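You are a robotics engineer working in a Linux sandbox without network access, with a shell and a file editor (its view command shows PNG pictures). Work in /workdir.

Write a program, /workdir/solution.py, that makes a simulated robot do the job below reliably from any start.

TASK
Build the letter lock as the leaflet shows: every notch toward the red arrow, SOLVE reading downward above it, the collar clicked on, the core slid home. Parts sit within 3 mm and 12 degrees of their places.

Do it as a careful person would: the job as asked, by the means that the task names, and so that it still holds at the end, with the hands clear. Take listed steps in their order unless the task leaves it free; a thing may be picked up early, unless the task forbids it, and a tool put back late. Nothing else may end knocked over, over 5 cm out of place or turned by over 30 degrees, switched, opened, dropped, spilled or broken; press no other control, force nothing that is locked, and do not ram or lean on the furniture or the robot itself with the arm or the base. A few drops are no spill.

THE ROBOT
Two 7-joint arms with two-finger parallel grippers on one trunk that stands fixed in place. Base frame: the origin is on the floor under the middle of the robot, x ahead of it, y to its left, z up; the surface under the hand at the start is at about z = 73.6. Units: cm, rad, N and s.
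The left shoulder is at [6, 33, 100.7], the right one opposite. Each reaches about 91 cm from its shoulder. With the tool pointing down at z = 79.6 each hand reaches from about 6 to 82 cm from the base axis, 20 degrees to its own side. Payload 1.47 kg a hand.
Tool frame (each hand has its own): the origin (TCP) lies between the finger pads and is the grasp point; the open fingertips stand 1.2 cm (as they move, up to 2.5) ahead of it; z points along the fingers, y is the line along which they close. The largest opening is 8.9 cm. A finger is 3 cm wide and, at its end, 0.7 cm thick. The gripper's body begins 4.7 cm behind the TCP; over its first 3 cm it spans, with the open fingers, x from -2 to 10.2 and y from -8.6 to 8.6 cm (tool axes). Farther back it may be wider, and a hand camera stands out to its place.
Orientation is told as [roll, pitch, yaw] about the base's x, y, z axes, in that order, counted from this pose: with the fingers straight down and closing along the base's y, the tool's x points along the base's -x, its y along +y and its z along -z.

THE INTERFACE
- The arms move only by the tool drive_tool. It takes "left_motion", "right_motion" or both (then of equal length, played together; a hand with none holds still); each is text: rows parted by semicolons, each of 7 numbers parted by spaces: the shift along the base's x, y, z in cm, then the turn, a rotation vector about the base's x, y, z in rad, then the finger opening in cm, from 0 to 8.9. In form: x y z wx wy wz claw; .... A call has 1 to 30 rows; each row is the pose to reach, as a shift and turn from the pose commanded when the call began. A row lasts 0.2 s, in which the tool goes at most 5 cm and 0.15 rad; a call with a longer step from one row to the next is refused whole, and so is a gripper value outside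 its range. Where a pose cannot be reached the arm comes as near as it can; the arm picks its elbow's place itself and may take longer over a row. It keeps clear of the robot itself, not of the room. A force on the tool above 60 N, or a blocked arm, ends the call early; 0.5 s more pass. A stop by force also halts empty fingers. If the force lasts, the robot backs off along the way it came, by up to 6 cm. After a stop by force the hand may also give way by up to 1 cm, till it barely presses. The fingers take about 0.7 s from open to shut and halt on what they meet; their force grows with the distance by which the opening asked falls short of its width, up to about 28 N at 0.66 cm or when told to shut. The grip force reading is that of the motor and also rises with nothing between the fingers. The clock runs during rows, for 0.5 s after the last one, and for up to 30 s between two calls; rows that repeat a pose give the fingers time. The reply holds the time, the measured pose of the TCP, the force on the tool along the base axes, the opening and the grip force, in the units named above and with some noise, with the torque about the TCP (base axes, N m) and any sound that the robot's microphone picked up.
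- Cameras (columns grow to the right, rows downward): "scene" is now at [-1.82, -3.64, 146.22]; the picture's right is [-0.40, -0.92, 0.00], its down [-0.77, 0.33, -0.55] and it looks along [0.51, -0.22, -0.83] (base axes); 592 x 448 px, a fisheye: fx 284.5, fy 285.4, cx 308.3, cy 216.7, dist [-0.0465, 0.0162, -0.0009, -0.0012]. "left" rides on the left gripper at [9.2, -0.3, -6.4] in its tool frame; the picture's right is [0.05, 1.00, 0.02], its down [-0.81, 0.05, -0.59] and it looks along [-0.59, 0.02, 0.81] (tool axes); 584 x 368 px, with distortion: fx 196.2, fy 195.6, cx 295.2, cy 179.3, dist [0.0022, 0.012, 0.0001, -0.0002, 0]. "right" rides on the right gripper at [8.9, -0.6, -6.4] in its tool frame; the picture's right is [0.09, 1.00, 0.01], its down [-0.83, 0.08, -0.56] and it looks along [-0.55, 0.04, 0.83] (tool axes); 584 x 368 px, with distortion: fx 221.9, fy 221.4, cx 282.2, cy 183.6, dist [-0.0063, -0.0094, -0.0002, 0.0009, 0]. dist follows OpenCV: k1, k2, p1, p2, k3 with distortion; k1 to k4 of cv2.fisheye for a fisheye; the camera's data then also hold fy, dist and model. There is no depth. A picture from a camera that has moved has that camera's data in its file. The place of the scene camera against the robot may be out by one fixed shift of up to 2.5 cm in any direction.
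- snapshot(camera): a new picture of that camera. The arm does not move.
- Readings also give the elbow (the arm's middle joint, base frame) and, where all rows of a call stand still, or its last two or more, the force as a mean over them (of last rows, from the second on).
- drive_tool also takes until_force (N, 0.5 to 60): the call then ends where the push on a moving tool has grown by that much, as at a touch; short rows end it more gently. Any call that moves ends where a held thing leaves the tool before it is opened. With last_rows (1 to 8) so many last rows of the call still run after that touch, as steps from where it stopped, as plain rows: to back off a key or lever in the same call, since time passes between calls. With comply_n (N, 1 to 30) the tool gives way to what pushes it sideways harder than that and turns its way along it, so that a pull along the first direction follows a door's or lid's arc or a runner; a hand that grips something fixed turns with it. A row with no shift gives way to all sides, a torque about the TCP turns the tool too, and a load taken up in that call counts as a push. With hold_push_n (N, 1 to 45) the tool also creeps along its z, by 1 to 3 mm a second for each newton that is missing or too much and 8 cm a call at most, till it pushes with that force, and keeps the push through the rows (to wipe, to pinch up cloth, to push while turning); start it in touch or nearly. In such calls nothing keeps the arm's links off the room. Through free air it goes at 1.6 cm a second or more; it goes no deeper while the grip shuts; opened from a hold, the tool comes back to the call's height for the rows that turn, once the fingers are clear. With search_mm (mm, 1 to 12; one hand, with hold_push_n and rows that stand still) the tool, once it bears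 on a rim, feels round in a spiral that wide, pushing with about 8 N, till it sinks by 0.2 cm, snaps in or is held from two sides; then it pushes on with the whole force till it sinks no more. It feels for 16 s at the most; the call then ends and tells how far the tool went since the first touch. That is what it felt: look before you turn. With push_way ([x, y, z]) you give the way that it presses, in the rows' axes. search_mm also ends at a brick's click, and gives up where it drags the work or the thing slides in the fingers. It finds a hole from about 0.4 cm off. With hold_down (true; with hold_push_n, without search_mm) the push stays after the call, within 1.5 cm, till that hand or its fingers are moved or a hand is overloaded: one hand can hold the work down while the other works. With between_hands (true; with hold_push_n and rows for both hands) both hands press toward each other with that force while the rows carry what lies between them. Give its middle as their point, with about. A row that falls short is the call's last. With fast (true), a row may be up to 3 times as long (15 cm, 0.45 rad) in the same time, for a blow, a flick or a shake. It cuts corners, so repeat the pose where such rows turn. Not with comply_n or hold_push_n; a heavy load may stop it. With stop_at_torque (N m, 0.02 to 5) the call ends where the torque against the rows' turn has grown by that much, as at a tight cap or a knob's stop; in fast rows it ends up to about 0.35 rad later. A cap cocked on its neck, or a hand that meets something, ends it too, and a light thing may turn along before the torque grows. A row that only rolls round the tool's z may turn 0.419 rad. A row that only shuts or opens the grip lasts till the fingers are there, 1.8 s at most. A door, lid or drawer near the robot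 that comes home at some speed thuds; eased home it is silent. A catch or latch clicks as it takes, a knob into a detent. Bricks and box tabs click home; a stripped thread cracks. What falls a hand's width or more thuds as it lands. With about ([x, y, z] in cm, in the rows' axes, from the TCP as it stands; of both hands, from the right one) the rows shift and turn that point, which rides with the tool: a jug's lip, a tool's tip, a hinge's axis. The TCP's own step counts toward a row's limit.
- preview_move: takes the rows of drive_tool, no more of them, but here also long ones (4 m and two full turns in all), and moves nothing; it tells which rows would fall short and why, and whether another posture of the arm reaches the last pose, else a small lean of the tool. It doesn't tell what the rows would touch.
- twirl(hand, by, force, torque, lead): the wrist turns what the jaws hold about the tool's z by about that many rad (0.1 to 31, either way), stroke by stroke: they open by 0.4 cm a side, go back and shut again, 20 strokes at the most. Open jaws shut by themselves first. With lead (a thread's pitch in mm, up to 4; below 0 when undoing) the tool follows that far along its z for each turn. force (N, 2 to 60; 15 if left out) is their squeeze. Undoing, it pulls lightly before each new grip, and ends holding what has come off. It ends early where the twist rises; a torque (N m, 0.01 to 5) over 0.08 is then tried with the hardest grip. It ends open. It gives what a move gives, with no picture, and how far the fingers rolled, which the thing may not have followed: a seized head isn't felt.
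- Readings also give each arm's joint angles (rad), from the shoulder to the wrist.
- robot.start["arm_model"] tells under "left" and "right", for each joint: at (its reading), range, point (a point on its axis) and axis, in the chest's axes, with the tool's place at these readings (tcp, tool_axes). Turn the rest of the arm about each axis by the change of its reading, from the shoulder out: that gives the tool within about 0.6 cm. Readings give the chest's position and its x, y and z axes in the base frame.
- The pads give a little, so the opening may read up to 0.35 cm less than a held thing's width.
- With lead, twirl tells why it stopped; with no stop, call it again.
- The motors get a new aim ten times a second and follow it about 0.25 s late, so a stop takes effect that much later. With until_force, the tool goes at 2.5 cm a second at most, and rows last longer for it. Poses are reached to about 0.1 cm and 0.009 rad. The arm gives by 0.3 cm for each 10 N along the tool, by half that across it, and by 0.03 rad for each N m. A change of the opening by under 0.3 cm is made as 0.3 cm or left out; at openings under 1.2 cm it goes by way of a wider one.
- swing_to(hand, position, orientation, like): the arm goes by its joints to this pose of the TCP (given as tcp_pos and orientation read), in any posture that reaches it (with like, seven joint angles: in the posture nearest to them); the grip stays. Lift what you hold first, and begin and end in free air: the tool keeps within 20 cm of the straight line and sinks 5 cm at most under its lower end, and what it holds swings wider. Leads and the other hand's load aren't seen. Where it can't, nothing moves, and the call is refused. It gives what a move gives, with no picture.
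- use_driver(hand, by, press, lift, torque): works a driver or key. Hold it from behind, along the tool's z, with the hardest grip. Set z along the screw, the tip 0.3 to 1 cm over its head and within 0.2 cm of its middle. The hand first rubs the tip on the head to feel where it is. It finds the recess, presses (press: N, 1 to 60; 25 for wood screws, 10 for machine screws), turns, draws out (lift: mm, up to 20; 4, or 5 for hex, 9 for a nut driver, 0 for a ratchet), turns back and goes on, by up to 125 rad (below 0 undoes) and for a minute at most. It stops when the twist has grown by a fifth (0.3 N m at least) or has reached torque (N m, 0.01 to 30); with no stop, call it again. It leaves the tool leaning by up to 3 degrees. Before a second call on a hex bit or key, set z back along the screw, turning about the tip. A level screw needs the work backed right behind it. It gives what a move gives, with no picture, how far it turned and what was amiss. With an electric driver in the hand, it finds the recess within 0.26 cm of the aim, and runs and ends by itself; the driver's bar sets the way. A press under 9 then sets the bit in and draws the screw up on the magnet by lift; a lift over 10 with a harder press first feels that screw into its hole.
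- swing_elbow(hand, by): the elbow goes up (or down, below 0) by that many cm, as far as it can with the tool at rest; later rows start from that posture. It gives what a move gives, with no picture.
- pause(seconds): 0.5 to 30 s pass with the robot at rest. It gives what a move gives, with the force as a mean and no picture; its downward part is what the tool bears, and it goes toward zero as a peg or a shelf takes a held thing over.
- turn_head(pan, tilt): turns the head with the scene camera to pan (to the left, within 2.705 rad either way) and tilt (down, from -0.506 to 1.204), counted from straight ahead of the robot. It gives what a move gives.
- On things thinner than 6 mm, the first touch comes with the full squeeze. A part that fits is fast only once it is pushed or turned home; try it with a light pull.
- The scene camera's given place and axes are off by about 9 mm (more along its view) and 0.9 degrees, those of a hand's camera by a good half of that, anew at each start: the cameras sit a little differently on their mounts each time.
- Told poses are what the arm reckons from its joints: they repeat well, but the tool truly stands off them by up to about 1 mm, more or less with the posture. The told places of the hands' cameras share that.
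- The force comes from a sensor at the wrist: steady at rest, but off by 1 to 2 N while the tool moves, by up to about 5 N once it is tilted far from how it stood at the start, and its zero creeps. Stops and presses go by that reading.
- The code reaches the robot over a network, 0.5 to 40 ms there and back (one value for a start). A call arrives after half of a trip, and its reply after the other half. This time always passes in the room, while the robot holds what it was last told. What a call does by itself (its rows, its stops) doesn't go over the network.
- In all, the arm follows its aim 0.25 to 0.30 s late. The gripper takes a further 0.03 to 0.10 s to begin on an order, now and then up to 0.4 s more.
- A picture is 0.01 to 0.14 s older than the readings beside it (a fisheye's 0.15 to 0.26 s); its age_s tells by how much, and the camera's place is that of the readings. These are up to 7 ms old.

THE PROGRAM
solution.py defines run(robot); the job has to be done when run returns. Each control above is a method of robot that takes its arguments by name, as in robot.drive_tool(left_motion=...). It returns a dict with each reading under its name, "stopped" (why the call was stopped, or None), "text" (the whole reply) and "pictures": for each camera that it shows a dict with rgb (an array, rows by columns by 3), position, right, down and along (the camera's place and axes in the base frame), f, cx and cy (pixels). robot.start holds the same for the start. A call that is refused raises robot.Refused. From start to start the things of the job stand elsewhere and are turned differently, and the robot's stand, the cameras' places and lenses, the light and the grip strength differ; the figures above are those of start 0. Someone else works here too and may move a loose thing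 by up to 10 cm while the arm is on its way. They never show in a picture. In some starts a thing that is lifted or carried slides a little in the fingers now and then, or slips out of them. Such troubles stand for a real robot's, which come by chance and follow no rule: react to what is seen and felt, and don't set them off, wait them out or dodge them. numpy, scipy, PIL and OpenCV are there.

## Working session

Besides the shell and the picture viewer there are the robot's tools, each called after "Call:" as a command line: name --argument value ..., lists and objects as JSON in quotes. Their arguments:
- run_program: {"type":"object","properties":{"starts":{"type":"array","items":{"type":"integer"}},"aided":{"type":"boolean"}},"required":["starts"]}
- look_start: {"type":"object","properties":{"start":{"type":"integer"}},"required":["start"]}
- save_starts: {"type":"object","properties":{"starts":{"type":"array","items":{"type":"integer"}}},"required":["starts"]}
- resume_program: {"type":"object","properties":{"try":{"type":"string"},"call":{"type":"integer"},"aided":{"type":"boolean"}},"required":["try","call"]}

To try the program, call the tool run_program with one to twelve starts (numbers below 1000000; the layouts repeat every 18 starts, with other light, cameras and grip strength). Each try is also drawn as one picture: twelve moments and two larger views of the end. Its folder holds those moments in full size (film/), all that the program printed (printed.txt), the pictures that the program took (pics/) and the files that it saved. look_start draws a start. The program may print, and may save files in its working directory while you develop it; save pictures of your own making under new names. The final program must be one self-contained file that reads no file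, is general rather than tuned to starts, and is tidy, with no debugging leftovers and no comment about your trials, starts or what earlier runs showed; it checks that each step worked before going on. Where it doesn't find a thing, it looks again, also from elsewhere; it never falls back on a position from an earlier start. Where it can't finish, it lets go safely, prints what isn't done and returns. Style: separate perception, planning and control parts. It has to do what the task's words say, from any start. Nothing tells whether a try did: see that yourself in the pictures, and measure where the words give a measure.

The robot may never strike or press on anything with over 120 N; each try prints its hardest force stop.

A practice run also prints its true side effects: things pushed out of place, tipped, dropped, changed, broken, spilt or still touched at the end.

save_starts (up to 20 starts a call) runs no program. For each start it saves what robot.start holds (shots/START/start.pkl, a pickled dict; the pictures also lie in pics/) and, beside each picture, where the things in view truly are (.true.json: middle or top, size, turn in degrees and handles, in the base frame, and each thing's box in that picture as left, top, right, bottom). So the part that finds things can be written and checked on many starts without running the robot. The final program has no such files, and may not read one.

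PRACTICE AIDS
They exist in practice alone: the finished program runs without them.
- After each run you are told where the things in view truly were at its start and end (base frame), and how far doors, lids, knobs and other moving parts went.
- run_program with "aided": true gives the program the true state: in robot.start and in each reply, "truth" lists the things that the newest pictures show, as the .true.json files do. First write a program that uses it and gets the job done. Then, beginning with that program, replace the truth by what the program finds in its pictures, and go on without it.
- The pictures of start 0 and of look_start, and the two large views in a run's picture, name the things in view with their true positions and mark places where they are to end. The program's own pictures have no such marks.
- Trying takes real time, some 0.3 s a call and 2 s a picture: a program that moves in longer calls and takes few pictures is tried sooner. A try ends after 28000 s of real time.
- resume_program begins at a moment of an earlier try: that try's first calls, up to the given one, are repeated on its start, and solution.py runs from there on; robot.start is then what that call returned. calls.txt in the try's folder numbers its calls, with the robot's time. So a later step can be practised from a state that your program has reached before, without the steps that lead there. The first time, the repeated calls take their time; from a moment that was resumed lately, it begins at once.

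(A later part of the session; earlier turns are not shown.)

Call:
run_program --starts '[324,325,326,327,328,329]'

```text
start 324: the program ran to its end; ended at 887 s after 608 calls; force stops 0; side effects: none; picture: runs/041_start324/film.png
truly, at the start (base frame, cm): lock stand middle [43.2, -21.5, 82.1], turned 170.0 degrees; spacer ring middle [36.8, 12.6, 75.0], turned 93.0 degrees; brass tumbler middle [46.2, 26.8, 75.1], turned 75.0 degrees; letter ring middle [37.0, -37.5, 75.6], turned 137.0 degrees; spacer ring middle [45.8, 13.5, 75.4], turned 126.0 degrees; brass tumbler middle [42.8, 22.0, 75.6], turned -101.0 degrees; letter ring middle [39.4, -53.3, 75.6], turned 53.0 degrees; spacer ring middle [26.5, -49.9, 75.4], turned 115.0 degrees; brass tumbler middle [54.0, 12.4, 75.6], turned 162.0 degrees; letter ring middle [39.2, -44.4, 75.6], turned 162.0 degrees; spacer ring middle [54.7, -1.6, 75.4], turned 174.0 degrees; brass tumbler middle [39.5, -0.2, 75.6], turned 8.0 degrees; letter ring middle [46.7, -46.1, 75.6], turned -84.0 degrees; spacer ring middle [64.5, 8.4, 75.4], turned -164.0 degrees; brass tumbler middle [70.0, 18.0, 75.6], turned -96.0 degrees; letter ring middle [52.5, -38.6, 75.6], turned -73.0 degrees
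truly, at the end (base frame, cm): lock stand middle [43.2, -21.5, 82.1], turned 170.0 degrees; spacer ring middle [43.3, -21.4, 78.7], turned 170.0 degrees; brass tumbler middle [43.3, -21.5, 85.4], turned 170.0 degrees; letter ring middle [43.2, -21.4, 81.6], turned -129.0 degrees; spacer ring middle [43.2, -21.4, 84.5], turned 170.0 degrees; brass tumbler middle [43.3, -21.5, 83.5], turned 170.0 degrees; letter ring middle [43.3, -21.5, 79.6], turned 111.0 degrees; spacer ring middle [43.2, -21.4, 82.5], turned 170.0 degrees; letter ring middle [43.3, -21.4, 87.4], turned -70.0 degrees; spacer ring middle [43.2, -21.5, 80.6], turned 175.0 degrees; letter ring middle [43.3, -21.4, 83.5], turned 50.0 degrees; spacer ring middle [43.2, -21.5, 86.4], turned 171.0 degrees; brass tumbler middle [43.2, -21.4, 87.4], turned 170.0 degrees; letter ring middle [43.3, -21.4, 85.4], turned -10.0 degrees; toothed core middle [43.2, -21.3, 84.7], turned 170.0 degrees; lock collar middle [43.2, -21.5, 88.7], turned 170.0 degrees
ring V: the letter ring is not between the fingers
The lock is built.

start 325: the program ran to its end; ended at 855 s after 557 calls; force stops 0; side effects: none; picture: runs/041_start325/film.png
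truly, at the start (base frame, cm): lock stand middle [47.5, 6.6, 82.7], turned -94.0 degrees; spacer ring middle [61.9, 33.4, 76.0], turned -132.0 degrees; brass tumbler middle [35.7, 48.3, 74.8], turned 27.0 degrees; letter ring middle [33.4, -12.0, 76.1], turned -15.0 degrees; spacer ring middle [35.1, -1.4, 76.0], turned 143.0 degrees; brass tumbler middle [45.3, 23.6, 76.2], turned -156.0 degrees; letter ring middle [42.5, -30.5, 76.1], turned -84.0 degrees; spacer ring middle [33.0, 7.3, 76.0], turned -62.0 degrees; brass tumbler middle [32.3, 23.3, 76.2], turned -27.0 degrees; letter ring middle [49.0, -10.4, 76.1], turned 79.0 degrees; spacer ring middle [63.0, 5.5, 76.0], turned 18.0 degrees; brass tumbler middle [56.0, 43.9, 76.2], turned 20.0 degrees; letter ring middle [50.6, -24.9, 76.1], turned -11.0 degrees; spacer ring middle [36.6, 18.8, 76.0], turned -38.0 degrees; brass tumbler middle [44.8, 44.0, 76.2], turned -14.0 degrees; letter ring middle [58.0, -15.0, 76.1], turned -2.0 degrees
truly, at the end (base frame, cm): lock stand middle [47.5, 6.6, 82.7], turned -94.0 degrees; spacer ring middle [47.6, 6.6, 85.0], turned -95.0 degrees; letter ring middle [47.6, 6.6, 84.0], turned 146.0 degrees; spacer ring middle [47.6, 6.6, 83.1], turned -94.0 degrees; letter ring middle [47.6, 6.7, 82.1], turned -33.0 degrees; spacer ring middle [47.5, 6.6, 79.2], turned -94.0 degrees; letter ring middle [47.6, 6.6, 86.0], turned 85.0 degrees; spacer ring middle [47.6, 6.6, 86.9], turned -94.0 degrees; letter ring middle [47.5, 6.7, 80.2], turned -154.0 degrees; spacer ring middle [47.5, 6.6, 81.2], turned -94.0 degrees; letter ring middle [47.6, 6.6, 87.9], turned 26.0 degrees; toothed core middle [47.4, 6.6, 85.2], turned -95.0 degrees; lock collar middle [47.5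, 6.6, 89.2], turned -95.0 degrees
The lock is built.

start 326: the program ran to its end; ended at 944 s after 608 calls; force stops 0; side effects: none; picture: runs/041_start326/film.png
truly, at the start (base frame, cm): lock stand middle [45.5, 1.4, 83.3], turned -5.0 degrees; spacer ring middle [45.6, 17.2, 76.7], turned 95.0 degrees; brass tumbler middle [43.7, 26.5, 76.9], turned 86.0 degrees; letter ring middle [38.7, -13.7, 76.9], turned 74.0 degrees; spacer ring middle [66.5, -0.5, 76.7], turned 21.0 degrees; brass tumbler middle [67.1, 29.0, 76.9], turned 180.0 degrees; letter ring middle [47.1, -36.9, 76.9], turned 101.0 degrees; spacer ring middle [46.1, -11.4, 76.7], turned -23.0 degrees; brass tumbler middle [50.7, 39.2, 76.9], turned 67.0 degrees; letter ring middle [51.3, -29.2, 76.9], turned -164.0 degrees; spacer ring middle [73.1, 20.7, 76.7], turned -13.0 degrees; brass tumbler middle [60.6, 41.9, 75.6], turned -90.0 degrees; letter ring middle [65.3, -20.4, 76.9], turned -50.0 degrees; spacer ring middle [35.6, -29.6, 76.7], turned 165.0 degrees; brass tumbler middle [59.8, 20.3, 76.9], turned 148.0 degrees; letter ring middle [64.9, -28.7, 76.9], turned 45.0 degrees
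truly, at the end (base frame, cm): lock stand middle [45.5, 1.4, 83.3], turned -5.0 degrees; spacer ring middle [45.5, 1.3, 79.9], turned -4.0 degrees; letter ring middle [45.4, 1.4, 80.9], turned -65.0 degrees; spacer ring middle [45.5, 1.4, 87.5], turned -4.0 degrees; brass tumbler middle [45.5, 1.4, 88.5], turned -5.0 degrees; letter ring middle [45.5, 1.4, 84.7], turned -125.0 degrees; spacer ring middle [45.5, 1.4, 81.8], turned -3.0 degrees; letter ring middle [45.5, 1.4, 82.8], turned 56.0 degrees; spacer ring middle [45.5, 1.4, 85.6], turned -5.0 degrees; letter ring middle [45.5, 1.4, 88.4], turned 115.0 degrees; spacer ring middle [45.5, 1.4, 83.7], turned -5.0 degrees; letter ring middle [45.5, 1.5, 86.5], turned 174.0 degrees; toothed core middle [45.5, 1.3, 85.8], turned -8.0 degrees; lock collar middle [45.5, 1.4, 89.7], turned -6.0 degrees
collar: the collar is no longer where it was
The lock is built.

start 327: the program ran to its end; ended at 944 s after 616 calls; force stops 0; side effects: none; picture: runs/041_start327/film.png
truly, at the start (base frame, cm): lock stand middle [43.9, -4.4, 82.6], turned -176.0 degrees; spacer ring middle [27.9, 9.3, 76.0], turned 176.0 degrees; brass tumbler middle [31.7, 33.9, 76.2], turned -157.0 degrees; letter ring middle [28.2, -22.9, 76.2], turned -77.0 degrees; spacer ring middle [32.3, 21.6, 76.0], turned -11.0 degrees; brass tumbler middle [24.9, 18.3, 75.9], turned 56.0 degrees; letter ring middle [53.6, -37.3, 76.2], turned 36.0 degrees; spacer ring middle [53.6, 17.9, 76.0], turned 84.0 degrees; brass tumbler middle [39.5, 17.9, 76.2], turned 130.0 degrees; letter ring middle [40.3, -20.1, 76.2], turned -72.0 degrees; spacer ring middle [28.9, 0.7, 76.0], turned 125.0 degrees; brass tumbler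 middle [60.1, 25.2, 75.6], turned -65.0 degrees; letter ring middle [42.3, -39.2, 76.2], turned 27.0 degrees; spacer ring middle [27.4, -38.3, 76.0], turned 15.0 degrees; brass tumbler middle [39.3, 35.0, 76.2], turned -144.0 degrees; letter ring middle [53.0, -24.2, 76.2], turned -133.0 degrees
truly, at the end (base frame, cm): lock stand middle [44.0, -4.4, 82.6], turned -176.0 degrees; spacer ring middle [44.0, -4.3, 79.2], turned -176.0 degrees; letter ring middle [44.0, -4.3, 82.0], turned -115.0 degrees; spacer ring middle [44.0, -4.3, 84.8], turned -176.0 degrees; brass tumbler middle [44.0, -4.4, 85.8], turned -175.0 degrees; letter ring middle [44.0, -4.3, 83.9], turned 64.0 degrees; spacer ring middle [44.0, -4.4, 83.0], turned -177.0 degrees; brass tumbler middle [44.0, -4.4, 87.7], turned -176.0 degrees; letter ring middle [44.0, -4.3, 85.8], turned 5.0 degrees; spacer ring middle [44.0, -4.4, 81.1], turned -176.0 degrees; letter ring middle [43.9, -4.3, 80.2], turned 124.0 degrees; spacer ring middle [44.0, -4.3, 86.7], turned -176.0 degrees; letter ring middle [44.0, -4.4, 87.7], turned -56.0 degrees; toothed core middle [44.0, -4.3, 85.0], turned -176.0 degrees; lock collar middle [44.0, -4.4, 88.9], turned -176.0 degrees; orange t-shirt middle [62.1, 49.7, 79.4], its own corners (two of the hem, then the upper outer ends) [[56.1, 47.2, 75.0], [61.6, 50.9, 74.9], [72.2, 48.6, 74.9], [63.1, 44.7, 74.9]], the middle of its top edge [65.4, 48.4, 80.8], 15% lying open
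ring V: the letter ring is not between the fingers
The lock is built.

start 328: the program ran to its end; ended at 959 s after 626 calls; force stops 0; side effects: none; picture: runs/041_start328/film.png
truly, at the start (base frame, cm): lock stand middle [31.7, -2.0, 82.3], turned 15.0 degrees; spacer ring middle [54.6, 13.0, 75.7], turned 125.0 degrees; brass tumbler middle [32.5, 24.3, 75.9], turned 114.0 degrees; letter ring middle [44.6, -15.2, 75.9], turned 58.0 degrees; spacer ring middle [40.6, 25.4, 75.7], turned 34.0 degrees; brass tumbler middle [33.4, 39.1, 75.5], turned 79.0 degrees; letter ring middle [30.6, -28.4, 75.9], turned -49.0 degrees; spacer ring middle [43.0, 31.6, 75.7], turned 83.0 degrees; brass tumbler middle [57.2, 22.0, 75.9], turned -16.0 degrees; letter ring middle [56.0, -20.9, 75.9], turned 137.0 degrees; spacer ring middle [46.6, 0.5, 75.7], turned -164.0 degrees; brass tumbler middle [53.4, 31.8, 75.9], turned 123.0 degrees; letter ring middle [50.4, -29.1, 75.9], turned -106.0 degrees; spacer ring middle [28.4, -39.7, 75.7], turned -179.0 degrees; brass tumbler middle [42.9, 39.9, 74.6], turned 168.0 degrees; letter ring middle [42.4, -40.1, 75.9], turned 75.0 degrees
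truly, at the end (base frame, cm): lock stand middle [31.7, -2.0, 82.3], turned 15.0 degrees; spacer ring middle [31.8, -2.0, 82.8], turned 14.0 degrees; letter ring middle [31.8, -2.0, 87.5], turned 135.0 degrees; spacer ring middle [31.8, -2.0, 80.9], turned 15.0 degrees; letter ring middle [31.8, -2.0, 81.8], turned 75.0 degrees; spacer ring middle [31.8, -2.0, 79.0], turned 16.0 degrees; letter ring middle [31.7, -1.9, 85.6], turned -165.0 degrees; spacer ring middle [31.8, -2.0, 84.7], turned 13.0 degrees; letter ring middle [31.8, -2.0, 83.7], turned -106.0 degrees; spacer ring middle [31.7, -2.1, 86.6], turned 15.0 degrees; letter ring middle [31.8, -2.0, 79.9], turned -45.0 degrees; toothed core middle [31.8, -2.1, 84.8], turned 15.0 degrees; lock collar middle [31.7, -2.0, 88.8], turned 14.0 degrees
tumbler 4: the tumbler is not between the fingers
The lock is built.

start 329: the program ran to its end; ended at 1001 s after 649 calls; force stops 0; side effects: none; picture: runs/041_start329/film.png
truly, at the start (base frame, cm): lock stand middle [53.4, -18.5, 82.5], turned -63.0 degrees; spacer ring middle [37.6, 3.1, 75.7], turned -164.0 degrees; brass tumbler middle [34.0, 17.2, 75.9], turned -91.0 degrees; letter ring middle [49.6, -36.7, 75.9], turned 141.0 degrees; spacer ring middle [50.2, 2.9, 75.7], turned 175.0 degrees; brass tumbler middle [45.3, 16.5, 75.9], turned 175.0 degrees; letter ring middle [66.8, -49.9, 75.9], turned -108.0 degrees; spacer ring middle [45.3, -5.3, 75.7], turned -140.0 degrees; brass tumbler middle [65.5, 17.3, 75.9], turned 61.0 degrees; letter ring middle [56.2, -44.2, 75.9], turned -62.0 degrees; spacer ring middle [59.6, -0.2, 75.7], turned -79.0 degrees; brass tumbler middle [59.4, 8.4, 75.9], turned 120.0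 degrees; letter ring middle [70.2, -39.1, 75.9], turned -16.0 degrees; spacer ring middle [42.8, 23.3, 75.7], turned 36.0 degrees; brass tumbler middle [53.6, 13.2, 75.9], turned 33.0 degrees; letter ring middle [72.6, -32.0, 75.9], turned 141.0 degrees
truly, at the end (base frame, cm): lock stand middle [53.5, -18.5, 82.5], turned -63.0 degrees; spacer ring middle [53.4, -18.6, 81.0], turned -63.0 degrees; letter ring middle [53.5, -18.5, 80.0], turned -122.0 degrees; spacer ring middle [53.5, -18.6, 83.0], turned -63.0 degrees; letter ring middle [53.5, -18.6, 83.9], turned 176.0 degrees; spacer ring middle [53.5, -18.6, 79.0], turned -63.0 degrees; brass tumbler middle [53.5, -18.5, 87.9], turned -62.0 degrees; letter ring middle [53.4, -18.5, 82.0], turned -2.0 degrees; spacer ring middle [53.4, -18.5, 84.9], turned -63.0 degrees; brass tumbler middle [53.5, -18.5, 85.9], turned -63.0 degrees; letter ring middle [53.5, -18.5, 85.9], turned 117.0 degrees; spacer ring middle [53.5, -18.5, 86.9], turned -64.0 degrees; letter ring middle [53.6, -18.5, 87.9], turned 58.0 degrees; toothed core middle [53.4, -18.6, 85.1], turned -64.0 degrees; lock collar middle [53.5, -18.5, 89.2], turned -63.0 degrees; orange t-shirt middle [64.7, 41.3, 78.6], its own corners (two of the hem, then the upper outer ends) [[59.1, 37.8, 74.5], [63.6, 42.6, 74.4], [74.4, 42.7, 74.4], [68.0, 36.8, 74.4]], the middle of its top edge [70.1, 40.9, 78.6], 16% lying open
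tumbler 2: the tumbler is no longer where it was
tumbler 5: the tumbler is not between the fingers
The lock is built.
```

```bash
cd /workdir && md5sum solution.py bak/029/solution.py && python3 -m py_compile solution.py && wc -l solution.py && grep -nE "open\(|imread|imwrite|pickle|truth" solution.py | head; ls runs | tail -8
```

```text
141eb6fbc879245d52b0aef12dfa9f73  solution.py
141eb6fbc879245d52b0aef12dfa9f73  bak/029/solution.py
2120 solution.py
040_start301
040_start319
041_start324
041_start325
041_start326
041_start327
041_start328
041_start329
```

View /workdir/runs/041_start324/film.png

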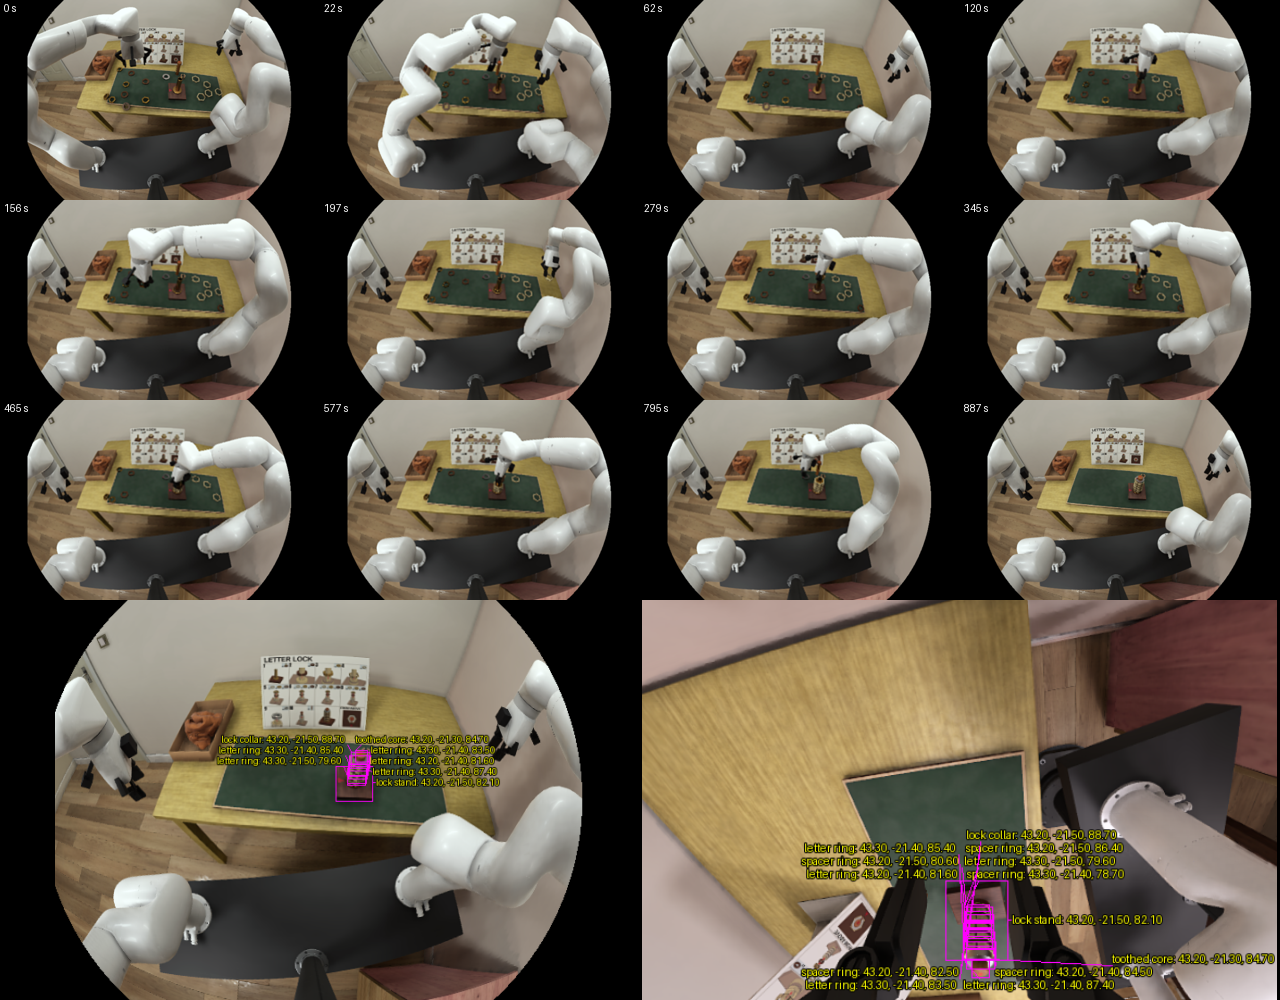

